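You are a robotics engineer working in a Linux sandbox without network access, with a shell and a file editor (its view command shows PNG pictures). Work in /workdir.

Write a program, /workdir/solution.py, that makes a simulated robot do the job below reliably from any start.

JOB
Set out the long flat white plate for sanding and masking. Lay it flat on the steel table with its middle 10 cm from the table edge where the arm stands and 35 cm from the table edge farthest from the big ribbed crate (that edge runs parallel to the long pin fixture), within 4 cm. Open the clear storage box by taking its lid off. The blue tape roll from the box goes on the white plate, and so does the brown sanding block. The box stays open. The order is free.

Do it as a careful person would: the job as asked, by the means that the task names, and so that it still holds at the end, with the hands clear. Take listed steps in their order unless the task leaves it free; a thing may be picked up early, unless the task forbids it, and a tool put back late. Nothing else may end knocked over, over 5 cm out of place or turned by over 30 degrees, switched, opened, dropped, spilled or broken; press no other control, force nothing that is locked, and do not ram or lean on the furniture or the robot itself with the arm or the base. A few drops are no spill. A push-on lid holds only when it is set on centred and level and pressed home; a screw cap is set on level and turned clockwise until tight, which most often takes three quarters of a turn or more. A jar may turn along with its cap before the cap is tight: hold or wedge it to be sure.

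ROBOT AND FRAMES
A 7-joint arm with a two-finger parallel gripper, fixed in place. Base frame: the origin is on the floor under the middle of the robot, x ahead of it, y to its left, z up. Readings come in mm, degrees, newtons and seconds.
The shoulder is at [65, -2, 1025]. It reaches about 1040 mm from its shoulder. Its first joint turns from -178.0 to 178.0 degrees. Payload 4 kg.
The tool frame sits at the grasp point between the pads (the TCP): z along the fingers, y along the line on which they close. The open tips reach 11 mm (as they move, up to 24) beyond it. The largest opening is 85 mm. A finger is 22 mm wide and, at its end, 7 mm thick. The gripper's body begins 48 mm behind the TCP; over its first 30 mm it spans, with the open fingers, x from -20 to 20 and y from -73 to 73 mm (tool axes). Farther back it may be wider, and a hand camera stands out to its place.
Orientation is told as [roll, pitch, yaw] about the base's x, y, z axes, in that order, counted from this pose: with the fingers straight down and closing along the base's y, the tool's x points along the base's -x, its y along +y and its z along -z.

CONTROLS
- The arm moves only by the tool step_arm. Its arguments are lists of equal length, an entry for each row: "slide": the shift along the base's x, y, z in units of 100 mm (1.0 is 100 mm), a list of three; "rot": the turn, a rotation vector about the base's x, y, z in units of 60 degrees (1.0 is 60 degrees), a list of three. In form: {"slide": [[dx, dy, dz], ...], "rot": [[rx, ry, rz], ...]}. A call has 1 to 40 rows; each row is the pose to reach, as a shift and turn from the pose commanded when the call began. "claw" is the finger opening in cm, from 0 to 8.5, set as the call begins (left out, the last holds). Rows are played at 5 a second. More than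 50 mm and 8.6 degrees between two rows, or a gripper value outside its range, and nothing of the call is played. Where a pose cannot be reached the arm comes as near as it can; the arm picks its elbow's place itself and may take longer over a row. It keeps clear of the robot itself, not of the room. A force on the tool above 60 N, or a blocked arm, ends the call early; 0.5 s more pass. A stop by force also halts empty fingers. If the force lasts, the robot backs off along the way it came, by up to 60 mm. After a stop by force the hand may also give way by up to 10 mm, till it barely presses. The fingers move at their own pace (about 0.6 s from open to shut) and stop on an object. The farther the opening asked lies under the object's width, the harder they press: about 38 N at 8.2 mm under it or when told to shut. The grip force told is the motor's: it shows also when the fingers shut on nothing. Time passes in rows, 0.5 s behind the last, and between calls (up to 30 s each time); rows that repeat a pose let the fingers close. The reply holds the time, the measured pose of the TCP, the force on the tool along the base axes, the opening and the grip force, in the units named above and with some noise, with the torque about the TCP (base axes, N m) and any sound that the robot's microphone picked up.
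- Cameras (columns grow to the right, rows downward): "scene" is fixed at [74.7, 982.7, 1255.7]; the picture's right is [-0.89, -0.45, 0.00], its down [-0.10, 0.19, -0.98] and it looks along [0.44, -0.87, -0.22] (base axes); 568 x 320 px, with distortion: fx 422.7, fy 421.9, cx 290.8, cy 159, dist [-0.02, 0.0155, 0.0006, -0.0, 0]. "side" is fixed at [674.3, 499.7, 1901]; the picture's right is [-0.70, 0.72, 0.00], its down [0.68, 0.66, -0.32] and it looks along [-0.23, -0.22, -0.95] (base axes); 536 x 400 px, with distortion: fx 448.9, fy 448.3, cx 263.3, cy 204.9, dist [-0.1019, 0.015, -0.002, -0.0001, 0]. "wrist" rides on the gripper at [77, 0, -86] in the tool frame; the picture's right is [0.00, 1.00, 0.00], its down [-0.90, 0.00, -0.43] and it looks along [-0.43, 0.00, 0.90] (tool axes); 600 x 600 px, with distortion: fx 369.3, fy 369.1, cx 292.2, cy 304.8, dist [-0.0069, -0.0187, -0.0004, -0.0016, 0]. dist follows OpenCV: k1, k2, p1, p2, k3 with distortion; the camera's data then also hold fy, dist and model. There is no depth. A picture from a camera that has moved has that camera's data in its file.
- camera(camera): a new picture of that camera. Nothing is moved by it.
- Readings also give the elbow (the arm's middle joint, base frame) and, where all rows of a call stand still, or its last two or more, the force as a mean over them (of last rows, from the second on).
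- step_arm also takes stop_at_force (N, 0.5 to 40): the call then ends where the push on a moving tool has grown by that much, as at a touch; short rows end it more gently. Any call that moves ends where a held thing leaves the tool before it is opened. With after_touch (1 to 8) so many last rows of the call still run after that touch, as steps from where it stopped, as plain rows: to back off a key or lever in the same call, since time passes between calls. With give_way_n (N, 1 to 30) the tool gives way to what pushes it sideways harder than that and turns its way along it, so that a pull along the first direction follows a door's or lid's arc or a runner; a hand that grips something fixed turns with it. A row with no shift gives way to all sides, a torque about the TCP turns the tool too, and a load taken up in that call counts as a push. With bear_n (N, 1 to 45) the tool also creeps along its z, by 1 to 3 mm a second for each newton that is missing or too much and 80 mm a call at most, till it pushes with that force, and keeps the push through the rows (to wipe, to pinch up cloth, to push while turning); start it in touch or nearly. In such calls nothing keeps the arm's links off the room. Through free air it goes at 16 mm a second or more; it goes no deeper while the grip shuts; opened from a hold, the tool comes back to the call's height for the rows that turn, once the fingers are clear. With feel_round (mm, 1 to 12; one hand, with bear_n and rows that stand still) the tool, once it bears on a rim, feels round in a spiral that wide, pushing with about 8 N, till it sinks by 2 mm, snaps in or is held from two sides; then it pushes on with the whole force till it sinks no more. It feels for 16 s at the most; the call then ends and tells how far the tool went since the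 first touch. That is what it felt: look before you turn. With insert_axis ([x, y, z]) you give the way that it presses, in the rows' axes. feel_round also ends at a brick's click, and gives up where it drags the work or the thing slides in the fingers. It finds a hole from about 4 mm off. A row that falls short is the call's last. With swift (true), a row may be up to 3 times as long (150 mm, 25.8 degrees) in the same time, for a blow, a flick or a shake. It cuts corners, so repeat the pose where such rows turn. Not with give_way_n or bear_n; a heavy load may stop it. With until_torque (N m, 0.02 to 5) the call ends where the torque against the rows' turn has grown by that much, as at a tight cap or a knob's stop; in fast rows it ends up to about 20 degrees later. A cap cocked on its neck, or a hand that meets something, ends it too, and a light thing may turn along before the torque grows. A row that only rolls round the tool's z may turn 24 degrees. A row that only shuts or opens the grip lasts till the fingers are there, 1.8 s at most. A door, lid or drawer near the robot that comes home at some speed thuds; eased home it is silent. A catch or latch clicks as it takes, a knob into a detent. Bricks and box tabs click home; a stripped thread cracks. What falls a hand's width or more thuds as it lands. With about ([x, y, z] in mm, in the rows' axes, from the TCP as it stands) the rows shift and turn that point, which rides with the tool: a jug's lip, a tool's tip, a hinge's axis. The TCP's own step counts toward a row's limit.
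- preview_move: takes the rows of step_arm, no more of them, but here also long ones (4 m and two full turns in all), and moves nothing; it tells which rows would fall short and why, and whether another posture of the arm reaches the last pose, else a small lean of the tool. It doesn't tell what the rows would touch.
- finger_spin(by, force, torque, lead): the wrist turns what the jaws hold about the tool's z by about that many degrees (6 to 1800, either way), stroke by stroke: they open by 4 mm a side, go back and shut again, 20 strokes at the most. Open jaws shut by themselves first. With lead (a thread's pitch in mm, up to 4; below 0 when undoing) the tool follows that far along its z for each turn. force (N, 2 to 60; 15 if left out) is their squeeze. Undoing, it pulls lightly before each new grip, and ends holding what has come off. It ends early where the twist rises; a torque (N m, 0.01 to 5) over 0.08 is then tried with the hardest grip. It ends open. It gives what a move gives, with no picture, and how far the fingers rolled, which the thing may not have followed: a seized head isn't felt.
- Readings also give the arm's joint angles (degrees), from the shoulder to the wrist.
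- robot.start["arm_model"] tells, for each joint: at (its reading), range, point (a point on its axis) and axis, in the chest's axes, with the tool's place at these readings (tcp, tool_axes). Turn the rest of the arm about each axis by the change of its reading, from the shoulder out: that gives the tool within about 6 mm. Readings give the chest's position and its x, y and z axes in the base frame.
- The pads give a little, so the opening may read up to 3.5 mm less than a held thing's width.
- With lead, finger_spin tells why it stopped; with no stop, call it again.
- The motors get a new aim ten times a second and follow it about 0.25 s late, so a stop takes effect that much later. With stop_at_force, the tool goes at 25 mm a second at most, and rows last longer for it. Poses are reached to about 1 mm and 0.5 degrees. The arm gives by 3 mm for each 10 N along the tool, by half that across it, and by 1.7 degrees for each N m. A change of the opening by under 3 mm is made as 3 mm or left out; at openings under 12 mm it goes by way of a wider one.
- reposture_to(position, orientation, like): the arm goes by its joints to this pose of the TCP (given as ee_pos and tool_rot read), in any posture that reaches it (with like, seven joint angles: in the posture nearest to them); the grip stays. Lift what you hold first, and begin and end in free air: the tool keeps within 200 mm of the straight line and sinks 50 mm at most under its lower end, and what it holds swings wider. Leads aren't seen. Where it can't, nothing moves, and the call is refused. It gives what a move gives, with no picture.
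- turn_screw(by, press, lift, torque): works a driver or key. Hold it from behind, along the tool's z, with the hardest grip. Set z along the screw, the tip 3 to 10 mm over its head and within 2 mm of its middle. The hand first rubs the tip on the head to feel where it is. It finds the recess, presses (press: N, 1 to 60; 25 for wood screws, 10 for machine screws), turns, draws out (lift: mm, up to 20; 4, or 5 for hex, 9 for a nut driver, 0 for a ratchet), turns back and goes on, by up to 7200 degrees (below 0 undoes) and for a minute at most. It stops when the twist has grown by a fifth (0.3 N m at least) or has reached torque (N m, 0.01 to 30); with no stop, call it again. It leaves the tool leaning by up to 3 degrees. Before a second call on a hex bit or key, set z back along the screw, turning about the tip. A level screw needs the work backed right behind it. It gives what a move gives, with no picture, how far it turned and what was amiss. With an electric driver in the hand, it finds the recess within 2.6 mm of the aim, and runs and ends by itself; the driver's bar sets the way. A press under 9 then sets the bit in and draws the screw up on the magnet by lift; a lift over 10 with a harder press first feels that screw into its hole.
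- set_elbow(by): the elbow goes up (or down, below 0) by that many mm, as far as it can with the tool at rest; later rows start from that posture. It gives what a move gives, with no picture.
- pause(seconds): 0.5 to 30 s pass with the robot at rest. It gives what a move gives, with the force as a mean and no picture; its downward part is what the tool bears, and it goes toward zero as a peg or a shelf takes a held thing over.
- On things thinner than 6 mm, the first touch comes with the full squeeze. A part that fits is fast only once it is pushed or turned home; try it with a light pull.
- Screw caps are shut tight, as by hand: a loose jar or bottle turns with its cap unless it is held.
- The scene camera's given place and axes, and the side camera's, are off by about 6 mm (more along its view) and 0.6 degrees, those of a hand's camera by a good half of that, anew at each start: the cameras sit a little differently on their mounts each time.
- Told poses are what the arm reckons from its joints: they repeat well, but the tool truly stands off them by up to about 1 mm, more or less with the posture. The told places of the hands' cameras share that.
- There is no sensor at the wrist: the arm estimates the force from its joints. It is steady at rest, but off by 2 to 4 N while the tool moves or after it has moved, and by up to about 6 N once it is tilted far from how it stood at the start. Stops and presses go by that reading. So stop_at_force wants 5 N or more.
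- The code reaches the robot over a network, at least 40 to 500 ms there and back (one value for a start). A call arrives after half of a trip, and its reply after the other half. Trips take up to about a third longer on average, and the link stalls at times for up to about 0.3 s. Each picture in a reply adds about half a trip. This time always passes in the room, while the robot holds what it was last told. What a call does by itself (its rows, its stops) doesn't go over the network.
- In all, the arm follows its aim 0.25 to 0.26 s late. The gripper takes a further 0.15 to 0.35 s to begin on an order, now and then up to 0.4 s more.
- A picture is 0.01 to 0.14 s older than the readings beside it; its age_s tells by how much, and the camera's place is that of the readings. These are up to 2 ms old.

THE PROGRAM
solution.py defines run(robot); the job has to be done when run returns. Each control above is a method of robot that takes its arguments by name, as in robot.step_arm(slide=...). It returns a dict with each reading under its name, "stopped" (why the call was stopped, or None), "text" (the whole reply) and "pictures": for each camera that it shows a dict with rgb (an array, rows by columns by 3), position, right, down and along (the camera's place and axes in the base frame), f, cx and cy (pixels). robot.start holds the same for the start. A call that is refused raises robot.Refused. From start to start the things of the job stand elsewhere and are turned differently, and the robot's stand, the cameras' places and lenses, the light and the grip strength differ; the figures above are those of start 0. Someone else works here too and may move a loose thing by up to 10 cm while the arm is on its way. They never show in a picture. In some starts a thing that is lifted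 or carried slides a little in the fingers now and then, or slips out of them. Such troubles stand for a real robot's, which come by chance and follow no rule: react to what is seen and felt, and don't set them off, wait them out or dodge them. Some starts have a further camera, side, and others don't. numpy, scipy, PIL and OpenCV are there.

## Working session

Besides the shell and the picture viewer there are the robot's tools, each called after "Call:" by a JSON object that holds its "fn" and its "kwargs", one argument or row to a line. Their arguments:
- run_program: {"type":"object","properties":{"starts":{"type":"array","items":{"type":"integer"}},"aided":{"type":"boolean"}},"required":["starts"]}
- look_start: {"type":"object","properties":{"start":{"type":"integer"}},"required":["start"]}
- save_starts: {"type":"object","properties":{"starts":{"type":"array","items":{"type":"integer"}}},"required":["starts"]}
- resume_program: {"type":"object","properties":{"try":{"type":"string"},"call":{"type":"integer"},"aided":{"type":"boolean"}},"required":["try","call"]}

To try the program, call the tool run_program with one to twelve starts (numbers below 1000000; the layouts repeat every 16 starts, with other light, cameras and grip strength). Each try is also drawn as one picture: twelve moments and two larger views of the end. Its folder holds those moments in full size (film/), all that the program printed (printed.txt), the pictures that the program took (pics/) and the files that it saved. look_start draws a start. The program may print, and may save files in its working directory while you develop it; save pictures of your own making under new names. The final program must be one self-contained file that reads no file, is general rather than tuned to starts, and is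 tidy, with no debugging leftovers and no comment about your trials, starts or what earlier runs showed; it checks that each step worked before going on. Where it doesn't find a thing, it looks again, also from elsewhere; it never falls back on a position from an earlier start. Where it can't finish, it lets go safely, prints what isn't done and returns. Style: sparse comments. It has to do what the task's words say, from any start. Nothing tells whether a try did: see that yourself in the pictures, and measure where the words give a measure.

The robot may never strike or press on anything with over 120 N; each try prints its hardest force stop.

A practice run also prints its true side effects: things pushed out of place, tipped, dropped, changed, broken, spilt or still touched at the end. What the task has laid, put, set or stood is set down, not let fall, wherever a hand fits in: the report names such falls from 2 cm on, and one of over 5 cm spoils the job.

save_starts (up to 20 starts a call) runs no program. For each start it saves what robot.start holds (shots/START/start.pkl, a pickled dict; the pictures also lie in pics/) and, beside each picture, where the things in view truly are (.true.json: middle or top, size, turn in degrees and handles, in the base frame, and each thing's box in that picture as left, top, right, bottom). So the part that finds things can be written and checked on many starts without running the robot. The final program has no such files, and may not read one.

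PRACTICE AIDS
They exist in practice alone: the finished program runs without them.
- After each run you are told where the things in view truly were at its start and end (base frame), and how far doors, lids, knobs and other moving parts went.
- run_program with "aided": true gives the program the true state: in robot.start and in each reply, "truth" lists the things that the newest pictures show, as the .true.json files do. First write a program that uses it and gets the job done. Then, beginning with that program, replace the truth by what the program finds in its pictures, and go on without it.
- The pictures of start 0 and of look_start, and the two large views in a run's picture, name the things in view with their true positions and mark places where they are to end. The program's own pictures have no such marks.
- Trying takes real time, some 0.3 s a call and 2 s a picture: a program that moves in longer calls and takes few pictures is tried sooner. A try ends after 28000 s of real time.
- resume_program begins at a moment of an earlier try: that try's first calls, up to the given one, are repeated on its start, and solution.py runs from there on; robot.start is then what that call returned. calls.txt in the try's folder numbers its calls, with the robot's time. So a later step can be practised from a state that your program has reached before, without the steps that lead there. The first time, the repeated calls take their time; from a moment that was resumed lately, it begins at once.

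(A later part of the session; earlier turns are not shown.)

```bash
cd /workdir && ls && wc -l src/*.py && cat mk.sh mkx.sh && diff src/d_job.py src_old5/d_job.py; cat exp.py
```

```text
__pycache__
ds.py
e1.py
e10.py
e11.py
e12.py
e13.py
e2.py
e3.py
e4.py
e5.py
e6.py
e7.py
e8.py
e9.py
ed.py
ev.py
exp.py
falls.py
final_v1.py
final_v2.py
geo.py
k1.py
kin.py
ks.py
lib0.py
mk.sh
mkd.sh
mkx.sh
mont.py
pics
plan2.py
plan3.py
plan4.py
plan_test.py
pv.py
reach.py
runs
sd.sh
shots
sm.sh
solution.py
src
src_old
src_old2
src_old3
src_old4
src_old5
start0
summ.py
summ2.py
t1.py
t10.py
t11.py
t12.py
t2.py
t3.py
t4.py
t5.py
t6.py
t7.py
t8.py
t9.py
tq.sh
tr.sh
tz.sh
v
x1.py
x2.py
  149 src/a_head.py
   17 src/aided.py
  166 src/b_arm.py
  359 src/c_eye.py
  562 src/d_job.py
   90 src/dev.py
 1343 total
#!/bin/bash
# usage: mk.sh aided | dev | final
cd /workdir/src
case $1 in
aided) cat a_head.py b_arm.py aided.py d_job.py dev.py > ../solution.py;;
dev) cat a_head.py b_arm.py c_eye.py d_job.py dev.py > ../solution.py;;
final) cat a_head.py b_arm.py c_eye.py d_job.py > ../solution.py;;
esac
python3 -m py_compile ../solution.py
#!/bin/bash
# mkx.sh experiment.py : job code + spy + experiment
cd /workdir/src; cat a_head.py b_arm.py c_eye.py d_job.py ../$1 dev.py > ../solution.py; python3 -m py_compile ../solution.py
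264,270d263
<     def over_corner(self, take, put):
<         """The pose square to the lid's corner, from which both halves of the plate leave the lid together."""
<         lid = self.things[LID]
<         signs = np.sign(lid.local(put))
<         heading = facing(lid.angle - 45 * signs.prod(), (take[3] + put[3]) / 2)
<         return np.r_[lid.world(signs * (np.divide(LID[:2], 2) - 8)), take[2], heading, take[4:]]
< 
273,279c266
<         by_corner = thing.size == PLATE and self.bears(LID, thing)
<         poses = take[None]
<         for goal in [self.over_corner(take, put)] * by_corner + [put]:
<             way = goal - poses[-1]
<             count = int(max(np.linalg.norm(way[:2]) / 20, abs(way[3]) / 4)) + 2
<             poses = np.vstack([poses, np.linspace(poses[-1], goal, count)[1:]])
<         steps = np.arange(len(poses))
---
>         steps = np.arange(int(max(np.linalg.norm(put[:2] - take[:2]) / 20, abs(put[3] - take[3]) / 4)) + 2)
280a268
>         poses = take + np.outer(shares, put - take)
MODE, DISTS = 'new', range(120, 300, 15)
def run(robot):
    job = Job(robot); arm = job.arm
    if MODE == 'old': job.over_corner = lambda take, put: take
    job.survey()
    home = replace(job.things[PLATE].level, top=LID_TOP + 6); spot = job.plate_spot()
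    def back():
        keep = job.over_corner
        for _ in range(4):
            try:
                plate = job.seek(PLATE, 330)
                if np.linalg.norm(plate.centre - home.centre) < 14 and abs(wrap(plate.angle - home.angle, 180)) < 6: return plate
                job.over_corner = lambda take, put: take
                job.transfer(plate, home)
            except Trouble as t:
                print('   trouble', str(t)[:40]); job.let_go()
            finally: job.over_corner = keep
    for d in DISTS:
        plate = back()
        if not plate: return print('lost')
        robot.drops[PLATE] = [PLATE, d + 21]
        try: job.transfer(plate, spot); why = 'no drop'
        except Trouble as t: why = '' if 'EMU' in str(t) else str(t)[:30]
        robot.drops.pop(PLATE, None)
        at = arm.pose.round(); job.let_go()
        robot.camera(camera='scene'); robot.camera(camera='wrist')
        t = robot.true['flat white plate']
        print(d, 'hand', *at[:4].astype(int), 'plate', *np.array(t['centre'], int), int(t['yaw']) % 180, 'tilt', t['tilt'], why)
```

```bash
cd /workdir && cat src/a_head.py src/b_arm.py
```

```text
"""Lay the white plate out, open the storage box, and put the tape roll and the sanding block on the plate.

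Lengths are in mm and angles in degrees. A pose is [x, y, z, heading, lean, roll]: the heading points from
the fingers to the hand camera, the lean tips the fingers that way, and the roll tips them sideways.
"""
from contextlib import suppress
from dataclasses import dataclass, replace
from functools import cache
from itertools import chain, islice, product
from typing import NamedTuple

import cv2
import numpy as np
from scipy.ndimage import map_coordinates
from scipy.optimize import minimize
from scipy.spatial.transform import Rotation

TABLE_Z = 900.0
TABLE = (570.0, 960.0, 0.0)  # the part of the top that is free of fixtures
GOAL = (100.0, 350.0)  # from the near edge and from the edge farthest from the crate

PLATE = (460.0, 76.0, 6.0)
LID = (378.0, 224.0, 17.0)
BOX = (353.0, 207.0, 126.0)
TAPE = (74.0, 74.0, 24.0)
BLOCK = (110.0, 62.0, 30.0)
DISH = (150.0, 150.0, 42.0)
LID_TOP = TABLE_Z + 135
LID_OVERHANG = 11.0  # beyond the box's wall
NAMES = {TABLE: 'table', PLATE: 'plate', LID: 'lid', BOX: 'box', TAPE: 'tape roll', BLOCK: 'sanding block',
         DISH: 'dish'}

SHOULDER = np.array([60.0, 0.0, 1025.0])
UPPER_ARM, FOREARM, HAND = 420.0, 314.0, 309.5
OPEN = 85.0
CAMERA_PLACE = np.array([76.5, 0.0, -85.7])
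CAMERA_AIM = np.array([-0.29, 0.0, 0.957])
UP = np.array([0.0, 0.0, 1.0])
FLIP = np.diag([1.0, -1.0, -1.0])
ZERO_ROTATION = np.diag([-1.0, 1.0, -1.0])


class Trouble(Exception):
    """A step did not work out."""


class Refusal(Trouble):
    """The robot did not take on a move."""


class Crowded(Trouble):
    """A thing lies where the hand has no room to take it."""


def wrap(angle, period=360.0):
    return (angle + period / 2) % period - period / 2


def direction(angle):
    return np.array([np.cos(np.radians(angle)), np.sin(np.radians(angle))])


def azimuth(point):
    return np.degrees(np.arctan2(point[1] - SHOULDER[1], point[0] - SHOULDER[0]))


def facing(angle, wanted, period=180.0):
    """The equivalent of an angle that lies nearest to the wanted one."""
    return wanted + wrap(angle - wanted, period)


@dataclass
class Thing:
    """A block or disc, placed by the middle of its top. Its length lies along the angle."""
    xy: np.ndarray
    top: float
    angle: float
    size: tuple
    slope: float = 0.0
    bank: float = 0.0

    @property
    def centre(self):
        return np.r_[self.xy, self.top]

    @property
    def frame(self):
        return Rotation.from_euler('ZYX', [self.angle, -self.slope, self.bank], degrees=True).as_matrix()

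    @property
    def axes(self):
        return np.array([direction(self.angle), direction(self.angle + 90)])

    @property
    def round(self):
        return self.size[0] == self.size[1]

    @property
    def level(self):
        return replace(self, slope=0.0, bank=0.0)

    @property
    def tilt(self):
        return np.hypot(self.slope, self.bank)

    @property
    def peak(self):
        return self.top + np.abs(self.frame[2, :2]) @ self.size[:2] / 2

    @property
    def bottom(self):
        return self.top - self.size[2]

    def moved(self, shift):
        return replace(self, xy=self.xy + shift[:2], top=self.top + shift[2])

    def local(self, points):
        return (np.asarray(points)[..., :2] - self.xy) @ self.axes.T

    def world(self, points):
        return np.asarray(points) @ self.axes + self.xy

    def distance(self, points):
        """Horizontal distance from the outline, below 0 inside it."""
        local = self.local(points)
        if self.round:
            return np.linalg.norm(local, axis=-1) - self.size[0] / 2
        beyond = np.abs(local) - np.array(self.size[:2]) / 2
        return np.linalg.norm(np.maximum(beyond, 0), axis=-1) + np.minimum(beyond.max(axis=-1), 0)

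    def height(self, points):
        """The height of the top's plane above points, within the heights that the top has."""
        normal = self.frame[:, 2]
        rise = -(np.asarray(points)[..., :2] - self.xy) @ normal[:2] / normal[2]
        return np.minimum(self.top + rise, self.peak)

    def extent(self, axis):
        return np.abs(self.axes @ axis) @ self.size[:2] / 2

    def gap(self, other):
        """The least horizontal room between two things."""
        if other.round:
            return self.distance(other.xy) - other.size[0] / 2
        if self.round:
            return other.gap(self)
        return np.max([np.abs((self.xy - other.xy) @ axis) - self.extent(axis) - other.extent(axis)
                       for axis in (*self.axes, *other.axes)], axis=0)


def rotation(pose):
    return Rotation.from_euler('ZXY', [pose[3], pose[5], -pose[4]], degrees=True).as_matrix() @ FLIP


def as_pose(position, matrix):
    heading, roll, lean = Rotation.from_matrix(matrix @ FLIP).as_euler('ZXY', degrees=True)
    return np.r_[position, facing(heading, azimuth(position), 360), -lean, roll]


def tilted(pose, thing):
    """A pose that was planned for a level thing, tipped along with that thing."""
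    tip = thing.frame @ thing.level.frame.T
    return as_pose(thing.centre + tip @ (pose[:3] - thing.centre), tip @ rotation(pose))


def shifted(pose, offset):
    return np.r_[pose[:3] + offset, pose[3:]]


def drawn_back(pose, distance):
    return shifted(pose, rotation(pose)[:, 2] * -distance)


def at_height(pose, z):
    return np.r_[pose[:2], z, pose[3:]]


def tip_length(opening):
    return np.interp(opening, [0, 20, 40, 60, 76, 85], [24.2, 23.8, 22, 18.5, 14.5, 11])


@cache
def hand_points(opening):
    """Points all through the fingers, their links, the gripper's body and its camera, in the tool frame."""
    half, tip = opening / 2, tip_length(opening)
    parts = (((-11, 11), (half, half + 9), (tip - 12, tip)), ((-11, 11), (half, half + 18), (tip - 30, tip - 12)),
             ((-15, 15), (half, half + 30), (-48, tip - 30)), ((-20, 20), (0, 73), (-78, -48)),
             ((-40, 40), (0, 42), (-150, -80)), ((40, 97), (0, 28), (-130, -84)))
    points = np.array([point for part in parts for point in product(
        *(np.linspace(low, high, int((high - low) / 9) + 2) for low, high in part))])
    return np.vstack([points, points * [1, -1, 1]])


def reachable(pose):
    """Whether the arm gets there with its elbow up, its wrist bent and some range to spare."""
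    fingers = rotation(pose)[:, 2]
    wrist = pose[:3] - HAND * fingers - SHOULDER
    span = np.linalg.norm(wrist)
    if not 255 < span < 722 or np.hypot(*wrist[:2]) < 130 or abs(pose[3] - azimuth(pose)) > 150:
        return False
    line = wrist / span
    rise = UP - line * line[2]
    along = (UPPER_ARM ** 2 - FOREARM ** 2 + span ** 2) / (2 * span)
    elbow = line * along + rise / np.linalg.norm(rise) * np.sqrt(UPPER_ARM ** 2 - along ** 2)
    return np.cos(np.radians(111)) < (wrist - elbow) @ fingers / FOREARM < np.cos(np.radians(13))


def raised(pose, z):
    """The pose at a height of z or more, moved radially, and at need tipped outward, to bring it within reach."""
    high = at_height(pose, max(z, pose[2]))
    outward = np.r_[direction(azimuth(pose)), 0]
    tips = (Rotation.from_rotvec(np.cross(outward, UP) * angle, degrees=True).as_matrix() for angle in range(0, 41, 10))
    options = (as_pose(high[:3] + outward * shift, tip @ rotation(pose))
               for tip in tips for shift in sorted(range(-200, 201, 10), key=abs))
    return next(filter(reachable, options), high)


def viewpoint(target, distance, heading=None):
    """A pose whose camera sees the target above the fingers, as steeply as reach allows."""
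    heading = azimuth(target) if heading is None else heading
    for scale in (1, 0.85, 0.7):
        for lean in sorted(range(-10, 70, 4), key=lambda value: abs(value - 20)):
            pose = np.array([0, 0, 0, heading, lean, 0], float)
            pose[:3] = target - rotation(pose) @ (CAMERA_PLACE + CAMERA_AIM * distance * scale)
            if reachable(pose):
                return pose
    raise Trouble('no viewpoint within reach')


class Arm:
    def __init__(self, robot):
        self.robot = robot
        self.reading = robot.start
        self.clear_z = LID_TOP + 65

    @property
    def pose(self):
        matrix = Rotation.from_euler('xyz', self.reading['tool_rot'], degrees=True).as_matrix() @ ZERO_ROTATION
        return as_pose(np.array(self.reading['ee_pos'], float), matrix)

    @property
    def opening(self):
        return self.reading['grip_width']

    def call(self, control, **arguments):
        """Run a control. True if it ended at a touch that was asked for."""
        try:
            self.reading = control(**arguments)
        except self.robot.Refused as refusal:
            raise Refusal(f'a move was refused: {refusal}') from refusal
        reason = self.reading['stopped']
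        if reason and 'as much as was asked' not in reason:
            raise Trouble(reason)
        return bool(reason)

    def play(self, poses, **options):
        start = self.pose
        turns = [Rotation.from_matrix(rotation(pose) @ rotation(start).T).as_rotvec(degrees=True) for pose in poses]
        touched = self.call(self.robot.step_arm, slide=[((pose[:3] - start[:3]) / 100).tolist() for pose in poses],
                            rot=[(turn / 60).tolist() for turn in turns], **options)
        if not touched and np.linalg.norm(self.pose[:3] - poses[-1][:3]) > 12:
            raise Trouble('the arm fell short of a pose')
        return touched

    def follow(self, path, step=30.0, **options):
        """Go through poses at an even pace, with a gentle start and end."""
        path = np.array([self.pose, *path])
        changes = np.diff(path, axis=0)
        rows = np.maximum(np.linalg.norm(changes[:, :3], axis=1) / step, np.abs(changes[:, 3:]).sum(axis=1) / 5.5)
        marks = np.r_[0, np.cumsum(rows + 1e-6)]
        count = int(marks[-1]) + 1
        shares = np.arange(1, count + 1) / count
        if count > 3 and 'stop_at_force' not in options:
            shares = np.r_[0.3 / count, shares[:-1], 1 - 0.3 / count, 1]
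        poses = np.array([np.interp(shares * marks[-1], marks, column) for column in path.T]).T
        return any(self.play(poses[first:first + 36], **options) for first in range(0, len(poses), 36))

    def move(self, goal, step=30.0, **options):
        return self.follow([goal], step, **options)

    def feel(self, goal, force=6.0):
        """Go slowly toward a pose. True if something was touched on the way."""
        return self.move(goal, step=4.0, stop_at_force=force)

    def reposture(self, goal):
        """Go to a pose, if possible with the elbow up and the joints near the middle of their ranges."""
        bearing = azimuth(goal)
        angles = Rotation.from_matrix(rotation(goal) @ ZERO_ROTATION).as_euler('xyz', degrees=True)
        fingers_down = -np.degrees(np.arcsin(rotation(goal)[2, 2]))
        joints = [bearing, 15, 0, 80, 0, max(25, fingers_down), goal[3] - bearing]
        try:
            self.call(self.robot.reposture_to, position=goal[:3].tolist(), orientation=angles.tolist(), like=joints)
        except Refusal:
            self.move(goal, 40)

    def approach(self, goal):
        """Go to a pose close to things, touching none of them."""
        if self.move(goal, step=10.0, stop_at_force=10.0):
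            raise Trouble('the hand met something on its way')

    def travel(self, goal):
        """Go to a pose by way of a height that clears what stands on the table."""
        if self.pose[2] < self.clear_z - 3:
            self.move(raised(self.pose, self.clear_z), 40)
        self.move(raised(goal, self.clear_z), 40)
        if goal[2] < self.clear_z:
            self.approach(goal)

    def grip(self, opening):
        self.play([self.pose] * 3, claw=opening / 10)

    def picture(self):
        self.call(self.robot.pause, seconds=0.5)
        return self.robot.camera(camera='wrist')['pictures']['wrist']
```

```bash
cd /workdir && cat src/d_job.py
```

```text
SURVEY = ((560, 66, 1330, 32), (560, 30, 1330, 32), (480, 5, 1340, 32), (380, 35, 1270, 20))
WIDER_SURVEY = ((480, -25, 1340, 32), (620, 12, 1250, 48), (620, 48, 1250, 48), (420, 80, 1300, 24))
HOVER, LIFT = 50.0, 24.0
HAND_OUTLINE = ((151.0, 150.0, 0.0), 30.0)  # of its wide parts, and how far above a load's bottom they begin
PITCH = 36.0  # of the fingers and the lid between them, below the horizontal
GAP = 56.0  # between the rim and a lid that lies too far back on the box: room for a finger
LEANING = 12.0  # the tilt beyond which the lid no longer lies on the rim
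ATTEMPTS, ROUNDS = 8, 4


def polar_pose(radius, bearing, z, lean):
    return np.r_[SHOULDER[:2] + radius * direction(bearing), z, bearing, lean, 0]


def over(xy, z, heading, lean, opening=OPEN):
    """The pose that has the fingertips above a point, reaching down to a height."""
    along, across = direction(lean)
    tip = tip_length(opening)
    return np.r_[xy - direction(heading) * tip * across, z + tip * along + 11 * abs(across), heading, lean, 0]


class Grasp(NamedTuple):
    take: np.ndarray
    put: np.ndarray
    opening: float
    width: float


@dataclass
class LidGrip:
    """Poses that pinch a lid's long edge, one finger under its skirt and one on top."""
    hook: float  # between the fingers and the lid as they take hold
    side: int  # of the camera
    along: float = 0.0  # from the middle of the edge
    slack: float = 0.0

    def __post_init__(self):
        self.reach = LID_OVERHANG + self.slack
        self.depth = (self.reach - 0.7) / np.cos(np.radians(self.hook))
        self.wide = self.pinch(self.hook) + 16 + 1.5 * self.slack

    def pinch(self, angle):
        """The opening at which the pads meet a lid that lies at an angle to them."""
        cosine, sine = direction(angle)
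        return (LID[2] + self.depth * sine) / cosine

    def pose(self, tip, heading, pitch, opening):
        """The pose that puts the tip of the lower pad at a point, the fingers pointing along the heading."""
        pose = np.r_[tip + np.r_[direction(heading + 90) * self.along, 0], heading + 90 * self.side, 0,
                     (pitch - 90) * self.side]
        return drawn_back(shifted(pose, rotation(pose)[:, 1] * self.side * opening / 2), tip_length(opening))

    def under(self, edge, heading, reach):
        """The open hand, its lower fingertip so far beyond the edge and a little below it."""
        drop = self.depth * np.sin(np.radians(self.hook)) + 3.5 + 0.7 * self.slack
        return self.pose(edge + np.r_[direction(heading) * reach, -drop], heading, self.hook, self.wide)

    def hinged(self, edge, heading, tilt, hinge=(LID[1], 0), pitch=PITCH, opening=None):
        """The pose at the edge of a lid that is tilted about a hinge, given as (ahead, above) of that edge."""
        cosine, sine = direction(tilt)
        forward = hinge[0] * (1 - cosine) - hinge[1] * sine + self.depth * direction(pitch)[0]
        upward = hinge[1] * (1 - cosine) + hinge[0] * sine - self.depth * direction(pitch)[1]
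        return self.pose(edge + np.r_[direction(heading) * forward, upward], heading, pitch,
                         opening or self.pinch(pitch - tilt))

    def opening_arc(self, edge, heading):
        """Swings the lid up about its far edge until it lies in line with the fingers."""
        ahead, end = np.r_[direction(heading), 0], min(self.hook, PITCH)
        return [self.hinged(edge + ahead * 6 * tilt / PITCH, heading, tilt, (LID[1] - 9, 8),
                            np.interp(tilt, (5, end), (self.hook, end)))
                for tilt in np.r_[0, 0.3, 0.6, 1, 1.5, 2, 3, 4, 5, np.linspace(6, end, int(end / 1.6))]]

    def laying_arc(self, pose):
        """From a pose at which the lid's far edge has come down."""
        heading = pose[3] - 90 * self.side
        ahead = np.r_[direction(heading), 0]
        edge = (pose - self.hinged(np.zeros(3), heading, PITCH))[:3]
        return [self.hinged(edge + ahead * 20 * (1 - tilt / PITCH), heading, tilt, opening=45)
                for tilt in np.linspace(PITCH - 4.5, 5.5, 14)]


def near_edge(lid):
    """The bottom middle of the long edge that faces the robot, and the heading from there across the lid."""
    heading = facing(lid.angle + 90, azimuth(lid.xy))
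    return np.r_[lid.xy - direction(heading) * LID[1] / 2, lid.bottom], heading


def box_under(lid):
    return Thing(lid.xy, TABLE_Z + BOX[2], lid.angle, BOX)


class Job:
    def __init__(self, robot):
        self.arm = Arm(robot)
        self.eye = Eye(self.arm)
        self.things = {}
        self.held = self.lid_grip = None
        self.set_down = set()

    # Looking

    def survey(self):
        """Find everything from high above."""
        self.stand_off()
        views = []
        for places in (SURVEY, WIDER_SURVEY):
            views += self.eye.look(*(polar_pose(*place) for place in places))
            for size in (TABLE, PLATE, LID, DISH, BLOCK):
                if size not in self.things:
                    self.note(find(size, views, searches=1))
                if size == PLATE and size in self.things:
                    for view in views:
                        view.hide(self.things[PLATE])
            missing = [NAMES[size] for size in (TABLE, PLATE, LID) if size not in self.things]
            if not missing:
                lid = self.note(fit(replace(self.things[LID].level, top=LID_TOP), views, 3))
                return self.note(box_under(lid))
        raise Trouble(f'the {missing[0]} was not found')

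    def note(self, thing):
        if thing:
            self.things[thing.size] = thing
            self.arm.clear_z = max(LID_TOP, *(other.peak - 6 for other in self.things.values())) + 65
        return thing

    def seek(self, size, distance):
        """Find a thing again: first where it was, then from two sides, then from all round."""
        near = self.things.get(size)
        aim = near or self.things.get(DISH if size == BLOCK else BOX, self.things[BOX])
        views = self.eye.look(viewpoint(aim.centre, distance))
        found = find(size, views, near)
        if not found or found.tilt:
            near = found or near
            aim = near or aim
            aside = np.r_[direction(azimuth(aim.xy) + 90) * distance / 4, 0]
            views += self.eye.look(*(viewpoint(aim.centre + side * aside, distance + 60) for side in (-1, 1)))
            found = find(size, views, near) or find(size, views[1:], near)
        for places in (SURVEY, WIDER_SURVEY):
            if not found:
                views = self.eye.look(*(polar_pose(*place) for place in places))
                found = find(size, views) or find(size, views, near)
        if not found:
            raise Trouble(f'the {NAMES[size]} was not found')
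        return self.note(found)

    # Room

    def others(self, *sizes):
        return [thing for size, thing in self.things.items() if size not in (TABLE, *sizes)]

    def hand_room(self, pose, opening, *sizes):
        """The least room beside or under the hand, among all things but those named."""
        points, room = pose[:3] + hand_points(opening) @ rotation(pose).T, np.inf
        for thing in self.others(*sizes):
            beside = thing.distance(points)
            if thing.size in (BOX, DISH):
                beside = np.abs(beside) - 5
            room = min(room, np.maximum(beside, points[:, 2] - thing.height(points)).min())
        return room

    @property
    def goal(self):
        return self.things[TABLE].world([GOAL[0], -GOAL[1]])

    def plate_spot(self):
        """At the goal, clear of other things, and as nearly along the table's edge as room allows."""
        table = self.things[TABLE]
        shifts = np.array([(0, 0)] + [direction(angle) * size for angle in range(0, 360, 30) for size in (7, 14)])
        others = self.others(PLATE, *(size for size in (TAPE, BLOCK) if self.on_plate(self.things.get(size))))
        options = []
        for turn in range(-90, 90, 5):
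            spots = Thing(self.goal + shifts, TABLE_Z + PLATE[2], table.angle + 90 + turn, PLATE)
            room = np.min([spots.gap(other) for other in others], axis=0)
            cost = 10 * np.maximum(0, 18 - room) + 1.5 * np.linalg.norm(shifts, axis=1) + abs(turn)
            best = cost.argmin()
            if room[best] > 4:
                options.append((cost[best], replace(spots, xy=spots.xy[best])))
        if not options:
            raise Trouble('there is no room for the plate')
        options.sort(key=lambda option: option[0])
        if self.lid_grip or self.things[LID].top < LID_TOP - 10:
            return options[0][1]
        grip, chosen, lowest = self.choose_lid_grip(self.things[LID]), None, np.inf
        for cost, spot in options:
            if cost < lowest:
                cost += np.interp(self.lid_spot(spot, grip)[1], (-5, 4, 22), (500, 72, 0))
                if cost < lowest:
                    chosen, lowest = spot, cost
        return chosen

    def table_room(self, places, others):
        """The room that a thing would have on the table, at each of many places."""
        table = self.things[TABLE]
        depth, along = table.local(places.xy).T
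        deep, long = map(places.extent, table.axes)
        overhang = np.interp(along / long, (-2.5, -0.78, -0.38, 0), (125, 10, 2, -100))
        return np.min([depth - deep / 2 - 40, TABLE[0] - depth - deep, overhang, TABLE[1] + along - long,
                       *(places.gap(other) for other in others)], axis=0)

    def lid_spot(self, plate, grip):
        """The roomiest place on the bare table where the hand can lay the lid, and how much room it has."""
        table, box = self.things[TABLE], self.things[BOX]
        places = table.world(list(product(range(130, 460, 10), range(-800, -120, 10))))
        others = [plate] + self.others(PLATE, LID)
        options = []
        for turn in range(0, 61, 10):
            heading = table.angle + turn
            lids = Thing(places, TABLE_Z + LID[2], heading + 90, LID)
            hands = Thing(lids.world([grip.along, LID[1] / 2 + 25]), 0, heading, (50, 40, 0))
            room = np.min([self.table_room(lids, others), lids.gap(box) - 18,
                           *(hands.gap(other) - min(98, 1.5 * (other.top - TABLE_Z - 6)) for other in others)], axis=0)
            worth = np.minimum(room, 45) - 0.1 * turn - 0.02 * box.distance(places)
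            options += [(worth[i], room[i], replace(lids, xy=places[i])) for i in np.flatnonzero(room > -5)]
        for _, room, spot in sorted(options, key=lambda option: -option[0]):
            poses = [grip.hinged(*near_edge(spot), tilt) for tilt in (0, PITCH)]
            if all(map(reachable, poses + [shifted(poses[1], UP * 160)])):
                return spot, room
        return None, -5

    def spot_on_plate(self, size):
        """A place on the plate that leaves its middle free, the tape to the left and the block to the right."""
        plate = self.things[PLATE]
        angle = facing(plate.angle, 90)
        spots = [Thing(plate.xy + direction(angle) * side * along, plate.top + size[2], angle, size)
                 for side in ((1, -1) if size == TAPE else (-1, 1)) for along in (size[0] / 2 + 20, 150, 20)]
        return max(spots, key=lambda spot: min(20, *(spot.gap(other) for other in self.others(PLATE, size))))

    def on_plate(self, thing):
        plate = self.things[PLATE]
        return bool(thing) and plate.distance(thing.xy) < -15 and abs(thing.bottom - plate.top) < 14

    # Carrying the plate, the tape and the block

    def grasp(self, thing, spot):
        """The best way to take a thing and set it on a spot: across its middle, or the roll by its wall."""
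        bearing = azimuth(thing.xy)
        turns = range(0, 360, 15) if thing.round else (0, 180)
        there = azimuth(spot.xy) if thing.round else facing(spot.angle, azimuth(spot.xy) + 20)
        height = 0 if thing.size == PLATE else 0.4 * thing.size[2]
        pinches = [(0, OPEN, thing.size[1])] + [(side * 31, 40, 14) for side in (-1, 1) if thing.round]
        options = []
        for (aside, opening, width), turn, lean in product(pinches, turns, range(-30, 41, 2)):
            take, put = (over(place.xy + direction(heading + 90) * aside, place.bottom + height, heading, lean, opening)
                         for place, heading in ((thing, thing.angle + turn), (spot, there)))
            grasp = Grasp(tilted(take, thing), put, opening, width)
            options.append((abs(lean) + abs(grasp.take[3] - bearing - 10) / 6 + 2 * abs(aside), grasp))
        beneath = [size for size in (PLATE, LID) if self.bears(size, thing)]
        best, lowest = None, np.inf
        for cost, grasp in sorted(options, key=lambda option: option[0]):
            poses = grasp.take, drawn_back(grasp.take, HOVER)
            higher = shifted(grasp.take, UP * 80), shifted(grasp.put, UP * 80)
            if cost < lowest and all(map(reachable, (*poses, grasp.put, *higher))):
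                room = min(16, *(self.hand_room(pose, grasp.opening, thing.size, *beneath) for pose in poses))
                if room > -3 and cost + 4 * (16 - room) < lowest:
                    best, lowest = grasp, cost + 4 * (16 - room)
        if best is None:
            raise Crowded(f'the hand cannot get at the {NAMES[thing.size]}')
        return best

    def bears(self, size, thing):
        base = self.things[size]
        return base.distance(thing.xy) < 0 and base.top < thing.top

    def over_corner(self, take, put):
        """The pose square to the lid's corner, from which both halves of the plate leave the lid together."""
        lid = self.things[LID]
        signs = np.sign(lid.local(put))
        heading = facing(lid.angle - 45 * signs.prod(), (take[3] + put[3]) / 2)
        return np.r_[lid.world(signs * (np.divide(LID[:2], 2) - 8)), take[2], heading, take[4:]]

    def carrying_path(self, thing, spot, take, put):
        """Poses that keep the load a little above whatever is under it, ending just above the spot."""
        by_corner = thing.size == PLATE and self.bears(LID, thing)
        poses = take[None]
        for goal in [self.over_corner(take, put)] * by_corner + [put]:
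            way = goal - poses[-1]
            count = int(max(np.linalg.norm(way[:2]) / 20, abs(way[3]) / 4)) + 2
            poses = np.vstack([poses, np.linspace(poses[-1], goal, count)[1:]])
        steps = np.arange(len(poses))
        shares = steps / steps[-1]
        others = [other for other in self.others(thing.size) if thing.size != PLATE or not self.on_plate(other)]
        floors = np.where(steps, spot.bottom, max(spot.bottom, thing.bottom))
        for other, (outline, above) in product(others, ((thing.size, 0), HAND_OUTLINE)):
            gaps = np.array([Thing(pose[:2], 0, pose[3], outline).gap(other) for pose in poses])
            margins = np.minimum(max(gaps[0], 0) + 6 * steps, max(gaps[-1], 0) + 6 * steps[::-1]) - 2
            floors = np.maximum(floors, np.where(gaps < np.minimum(margins, 22), other.peak - above, 0))
        bottoms = np.max(floors - 22 * np.abs(np.subtract.outer(steps, steps)), axis=1) + LIFT
        poses[:, 2] = bottoms + (thing.peak - thing.top) * (1 - shares) + put[2] - spot.bottom
        return [*(raised(pose, pose[2]) for pose in poses), shifted(put, UP * LIFT)]

    def close_in(self, thing, spot):
        """Hover over a thing until it is seen right under the fingers."""
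        for _ in range(4):
            seen = find(thing.size, self.eye.look(drawn_back(self.grasp(thing, spot).take, HOVER)), thing)
            if not seen:
                break
            seen, shift = self.note(seen), np.linalg.norm(seen.centre - thing.centre)
            if shift < 7:
                if not thing.tilt and not seen.tilt and thing.round:
                    seen.angle = thing.angle
                return seen
            thing = seen
        raise Trouble(f'the {NAMES[thing.size]} is no longer where it was')

    def transfer(self, thing, spot):
        arm, name = self.arm, NAMES[thing.size]
        try:
            thing = self.close_in(thing, spot)
            take, put, opening, width = self.grasp(thing, spot)
        except Crowded:
            return self.push_free(self.things[thing.size], 45)
        if abs(arm.opening - opening) > 3:
            arm.grip(opening)
        arm.approach(drawn_back(take, thing.size[2] * 0.6 + 16))
        touched = arm.feel(drawn_back(take, -6 if thing.size == PLATE else 0))
        height = (arm.pose - take)[:3] @ thing.frame[:, 2]
        if height > (3.5 if thing.size == PLATE else 6):
            raise Trouble(f'a finger landed on something beside the {name}')
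        if thing.size == PLATE:  # the tips grow longer as they close
            growth = tip_length(PLATE[1]) - tip_length(OPEN)
            arm.move(drawn_back(arm.pose, growth - 0.3 if touched else 6))
        seen = find(thing.size, self.eye.look(), thing, searches=0)
        if not seen or np.linalg.norm(seen.xy - thing.xy) > 12:
            raise Trouble(f'the {name} is no longer where it was')
        self.set_down.discard(thing.size)
        self.held = thing
        arm.grip(0)
        if abs(arm.opening - width) > 6:
            raise Trouble(f'the {name} is not between the fingers')
        arm.move(drawn_back(arm.pose, 15 if thing.size == PLATE else 30), step=10)
        path = self.carrying_path(thing, spot, arm.pose, put)
        arm.move(raised(arm.pose, path[0][2]), step=14)
        arm.follow(path[1:], step=30 if thing.size == PLATE else 42)
        if not arm.feel(shifted(put, UP * -14)):
            raise Trouble(f'the {name} met nothing to rest on')
        arm.grip(opening)
        self.held = None
        self.note(spot)
        self.set_down.add(thing.size)
        arm.move(shifted(drawn_back(arm.pose, 20), UP * 25), step=15)
        if opening < OPEN:
            arm.grip(OPEN)

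    # The lid

    def choose_lid_grip(self, lid, least=PITCH):
        """The flattest grip within reach: mid-edge, or on a leaning lid as near to there as the hand has room."""
        edge, heading = near_edge(lid)
        downhill = np.degrees(np.arcsin(lid.frame[:2, 2] @ direction(heading)))
        leaning = lid.tilt > LEANING
        places = sorted(range(-160, 161, 20), key=abs) if leaning else [0]
        for along, side, hook in product(places, (1, -1), np.arange(max(least - downhill, 6), 53 - downhill, 2)):
            grip = LidGrip(hook, side, along, 10 * leaning)
            deep, *arc = (tilted(pose, lid) for pose in (grip.under(edge, heading, grip.reach),
                                                         *grip.opening_arc(edge, heading)))
            if (all(map(reachable, (deep, drawn_back(deep, 30), *arc, shifted(arc[-1], UP * 40)))) and
                    (not leaning or deep[2] > TABLE_Z + 70 and self.hand_room(deep, grip.wide, LID) > 4)):
                return grip
        raise Crowded('the hand cannot get at the lid')

    def hook_lid(self, lid, grip):
        """Put one finger under the lid's near edge. Returns the edge as it was felt."""
        arm = self.arm
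        edge, heading = near_edge(lid)
        entry, deep = (tilted(grip.under(edge, heading, reach), lid) for reach in (4, grip.reach + 4))
        arm.reposture(raised(drawn_back(entry, HOVER), arm.clear_z + 110))
        seen = fit(lid, self.eye.look(), 3)
        if np.linalg.norm(seen.xy - lid.xy) > 22:
            raise Trouble('the lid is no longer where it was')
        arm.move(shifted(drawn_back(entry, HOVER), UP * 40), claw=grip.wide / 10)
        arm.approach(drawn_back(entry, HOVER))
        if arm.feel(entry, 8) and np.linalg.norm((arm.pose - entry)[:3]) > 6:
            raise Trouble('a finger did not get under the lid')
        if arm.feel(deep, 5):
            reach = max(6, 4 + (arm.pose - entry)[:3] @ (deep - entry)[:3] / grip.reach)
            return edge + np.r_[direction(heading) * min(reach - grip.reach, 4), 0]
        return edge

    def lift_lid(self, lid, grip):
        """Pinch the lid's near edge, swing it up about its far edge, and lay it on the table."""
        arm = self.arm
        spot, _ = self.lid_spot(self.things[PLATE], grip)
        if spot is None:
            raise Trouble('there is no room for the lid')
        heading = near_edge(lid)[1]
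        arc = [tilted(pose, lid) for pose in grip.opening_arc(self.hook_lid(lid, grip), heading)]
        arm.move(arc[0], step=4)
        self.held, self.lid_grip = lid, grip
        arm.grip(0)
        arm.play(arc[1:])
        if abs(arm.opening - LID[2]) > 5:
            raise Trouble('the lid is not between the fingers')
        down = grip.hinged(*near_edge(spot), PITCH)
        down = shifted(down, np.r_[direction(near_edge(spot)[1]) * -15, 0])
        high = down[2] + BOX[2] + 35
        free = at_height(shifted(arm.pose, np.r_[direction(heading) * 4, 0]), max(arm.pose[2] + 39, high - 15))
        back = np.r_[free[:2] - direction(heading) * 60, high, facing(heading + 90 * grip.side, down[3], 360), down[4:]]
        arm.follow([free, back], step=14)
        arm.move(at_height(down, high), step=45)
        arm.move(shifted(down, UP * 30))
        arm.feel(down)
        self.lay_lid()
        self.note(spot)
        self.stand_off()

    def lay_lid(self):
        """Let the lid's near edge down on the lower finger, then draw the finger out."""
        arm = self.arm
        ahead = np.r_[direction(arm.pose[3] - 90 * self.lid_grip.side), 0]
        arc = self.lid_grip.laying_arc(arm.pose)
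        arm.grip(45)
        if not arm.play(arc, stop_at_force=10):
            arm.feel(shifted(arm.pose, UP * -28), 5)
        self.held = None
        arm.move(shifted(arm.pose, ahead * -(self.lid_grip.reach + 19) + UP * 1.5), step=4)
        arm.move(shifted(arm.pose, ahead * -15 + UP * 80))

    # Pushing what has fallen

    def pushing_poses(self, thing, shift):
        """Where the closed fingertips begin and end a push on a thing's side, or None if they have no room."""
        way = shift / np.linalg.norm(shift)
        reach = thing.size[0] / 2 if thing.round else 0.5 / np.max(np.abs(thing.axes @ way) / thing.size[:2])
        contact, start = thing.xy - way * reach, thing.xy - way * (reach + 28)
        floor = max([TABLE_Z] + [other.height(contact) for other in self.others(thing.size)
                                 if other.distance([start, contact]).min() < 14])
        z = max(thing.height(contact) - 14, floor + 2.5)
        for lean, turn in product(range(0, 41, 8), (0, 90, -90)):
            first, last = (over(xy, z, azimuth(start) + turn, lean, 0) for xy in (start, contact - way * 11 + shift))
            if (z < thing.height(contact) - 2 and all(map(reachable, (first, last, shifted(first, UP * 80)))) and
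                    min(self.hand_room(pose, 0, thing.size) for pose in (first, (first + last) / 2, last)) > 2):
                return first, last
        return None

    def push(self, thing, shifts):
        """Push a thing by the first of some shifts that the hand has room for."""
        arm = self.arm
        poses = next(filter(None, (self.pushing_poses(thing, shift) for shift in shifts)), None)
        if not poses:
            raise Trouble(f'the hand cannot get at the {NAMES[thing.size]}')
        arm.move(raised(arm.pose, arm.clear_z))
        arm.grip(0)
        arm.travel(poses[0])
        self.set_down.discard(thing.size)
        arm.move(poses[1], step=5, stop_at_force=12)
        stroke = (arm.pose - poses[0])[:3]
        self.note(thing.moved(stroke))
        arm.move(shifted(arm.pose, UP * 40 - stroke * 0.1))
        self.stand_off()

    def push_free(self, thing, wanted):
        """Push a thing the shortest way to where it has the wanted room all round."""
        if self.things[BOX].distance(thing.xy) < 0 and thing.bottom < TABLE_Z + BOX[2] - 10:
            raise Trouble(f'the hand cannot get at the {NAMES[thing.size]} in the box')
        shifts = np.array([direction(thing.angle + turn) * length
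                           for length in range(20, 240, 20) for turn in range(0, 360, 15)])
        now, halfway, room = (self.table_room(replace(thing, xy=thing.xy + shifts * share), self.others(thing.size))
                              for share in (0, 0.5, 1))
        order = np.argsort(0.05 * np.linalg.norm(shifts, axis=1) - np.minimum(room, wanted))
        self.push(thing, [shifts[i] for i in order if room[i] > now[i] + 5 and halfway[i] > min(now[i], 0) - 5])

    # The steps: each looks first, and returns True if it finds nothing to do

    def lay_plate(self):
        plate = self.seek(PLATE, 330)
        if np.linalg.norm(plate.xy - self.goal) < 24 and plate.peak < TABLE_Z + PLATE[2] + 5:
            if PLATE in self.set_down or self.on_plate(self.things.get(TAPE)):
                self.note(replace(plate, top=TABLE_Z + PLATE[2]))
                return True
        return self.transfer(plate, self.plate_spot())

    def open_box(self):
        lid = self.seek(LID, 400)
        if lid.peak < TABLE_Z + 70:
            return lid.gap(self.things[PLATE]) > 0 or self.push_free(lid, 15)
        if not lid.tilt and abs(lid.top - LID_TOP) < 6:
            lid = self.note(replace(lid, top=LID_TOP))
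            if not self.lid_grip:
                self.note(box_under(lid))
        edge, heading = near_edge(lid)
        overhang = self.things[BOX].distance(edge)
        if lid.tilt > LEANING or overhang > 3:
            try:
                return self.lift_lid(lid, self.choose_lid_grip(lid))
            except Crowded:
                if self.things[BOX].distance(lid.xy) > 40:  # it leans against the outside of the box
                    return True
                raise
        if overhang < 5 - GAP:
            return self.lift_lid(lid, self.choose_lid_grip(lid, 50))
        return self.push(lid, [direction(heading) * (GAP + 5 + overhang)])

    def put_on_plate(self, size):
        thing = self.seek(size, 280)
        if size in self.set_down and self.on_plate(thing):
            return True
        return self.transfer(thing, self.spot_on_plate(size))

    # Keeping order

    def stand_off(self):
        """Open the hand, high up and in the arm's usual posture."""
        self.arm.move(raised(self.arm.pose, self.arm.clear_z + 110), 40)
        self.arm.grip(OPEN)
        self.arm.reposture(polar_pose(480, np.clip(azimuth(self.arm.pose), -10, 66), 1300, 24))

    def release(self):
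        """Set down what is still held, and take note of where it has got to."""
        arm, thing = self.arm, self.held
        if not thing:
            return
        self.held = None
        thing.xy = arm.pose[:2] + (rotation(arm.pose)[:2, 2] * LID[1] / 1.6 if thing.size == LID else 0)
        arm.grip(0)
        if arm.opening > 6:
            with suppress(Trouble):
                arm.feel(at_height(arm.pose, TABLE_Z))
            if thing.size == LID:
                self.lay_lid()
            else:
                arm.grip(OPEN)

    def let_go(self):
        for stage in (self.release, lambda: self.arm.move(drawn_back(self.arm.pose, 45), step=10), self.stand_off):
            with suppress(Trouble):
                stage()

    def achieve(self, step):
        """Repeat a step until it finds nothing to do. Returns how many attempts that took, or None if it fails."""
        for attempt in range(ATTEMPTS):
            try:
                if step():
                    return attempt
            except Trouble as trouble:
                print(f'Interrupted: {trouble}')
                self.let_go()
        return None

    def run(self):
        """Go through the steps until a whole round finds nothing to do. Returns the steps that are not done."""
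        steps = {'laying the plate out': self.lay_plate, 'taking the lid off': self.open_box,
                 'putting the tape roll on the plate': lambda: self.put_on_plate(TAPE),
                 'putting the sanding block on the plate': lambda: self.put_on_plate(BLOCK)}
        failed, worked = [], []
        if self.achieve(self.survey) is None:
            return list(steps)
        for _ in range(ROUNDS):
            worked = []
            for name, step in steps.items():
                attempts = 0 if name in failed else self.achieve(step)
                if attempts is None and step == self.lay_plate:
                    return list(steps)
                if attempts != 0:
                    (worked if attempts else failed).append(name)
            if not worked:
                break
        return failed + worked


def run(robot):
    undone = Job(robot).run()
    print('Not done: ' + '; '.join(undone) if undone else 'Done.')
```

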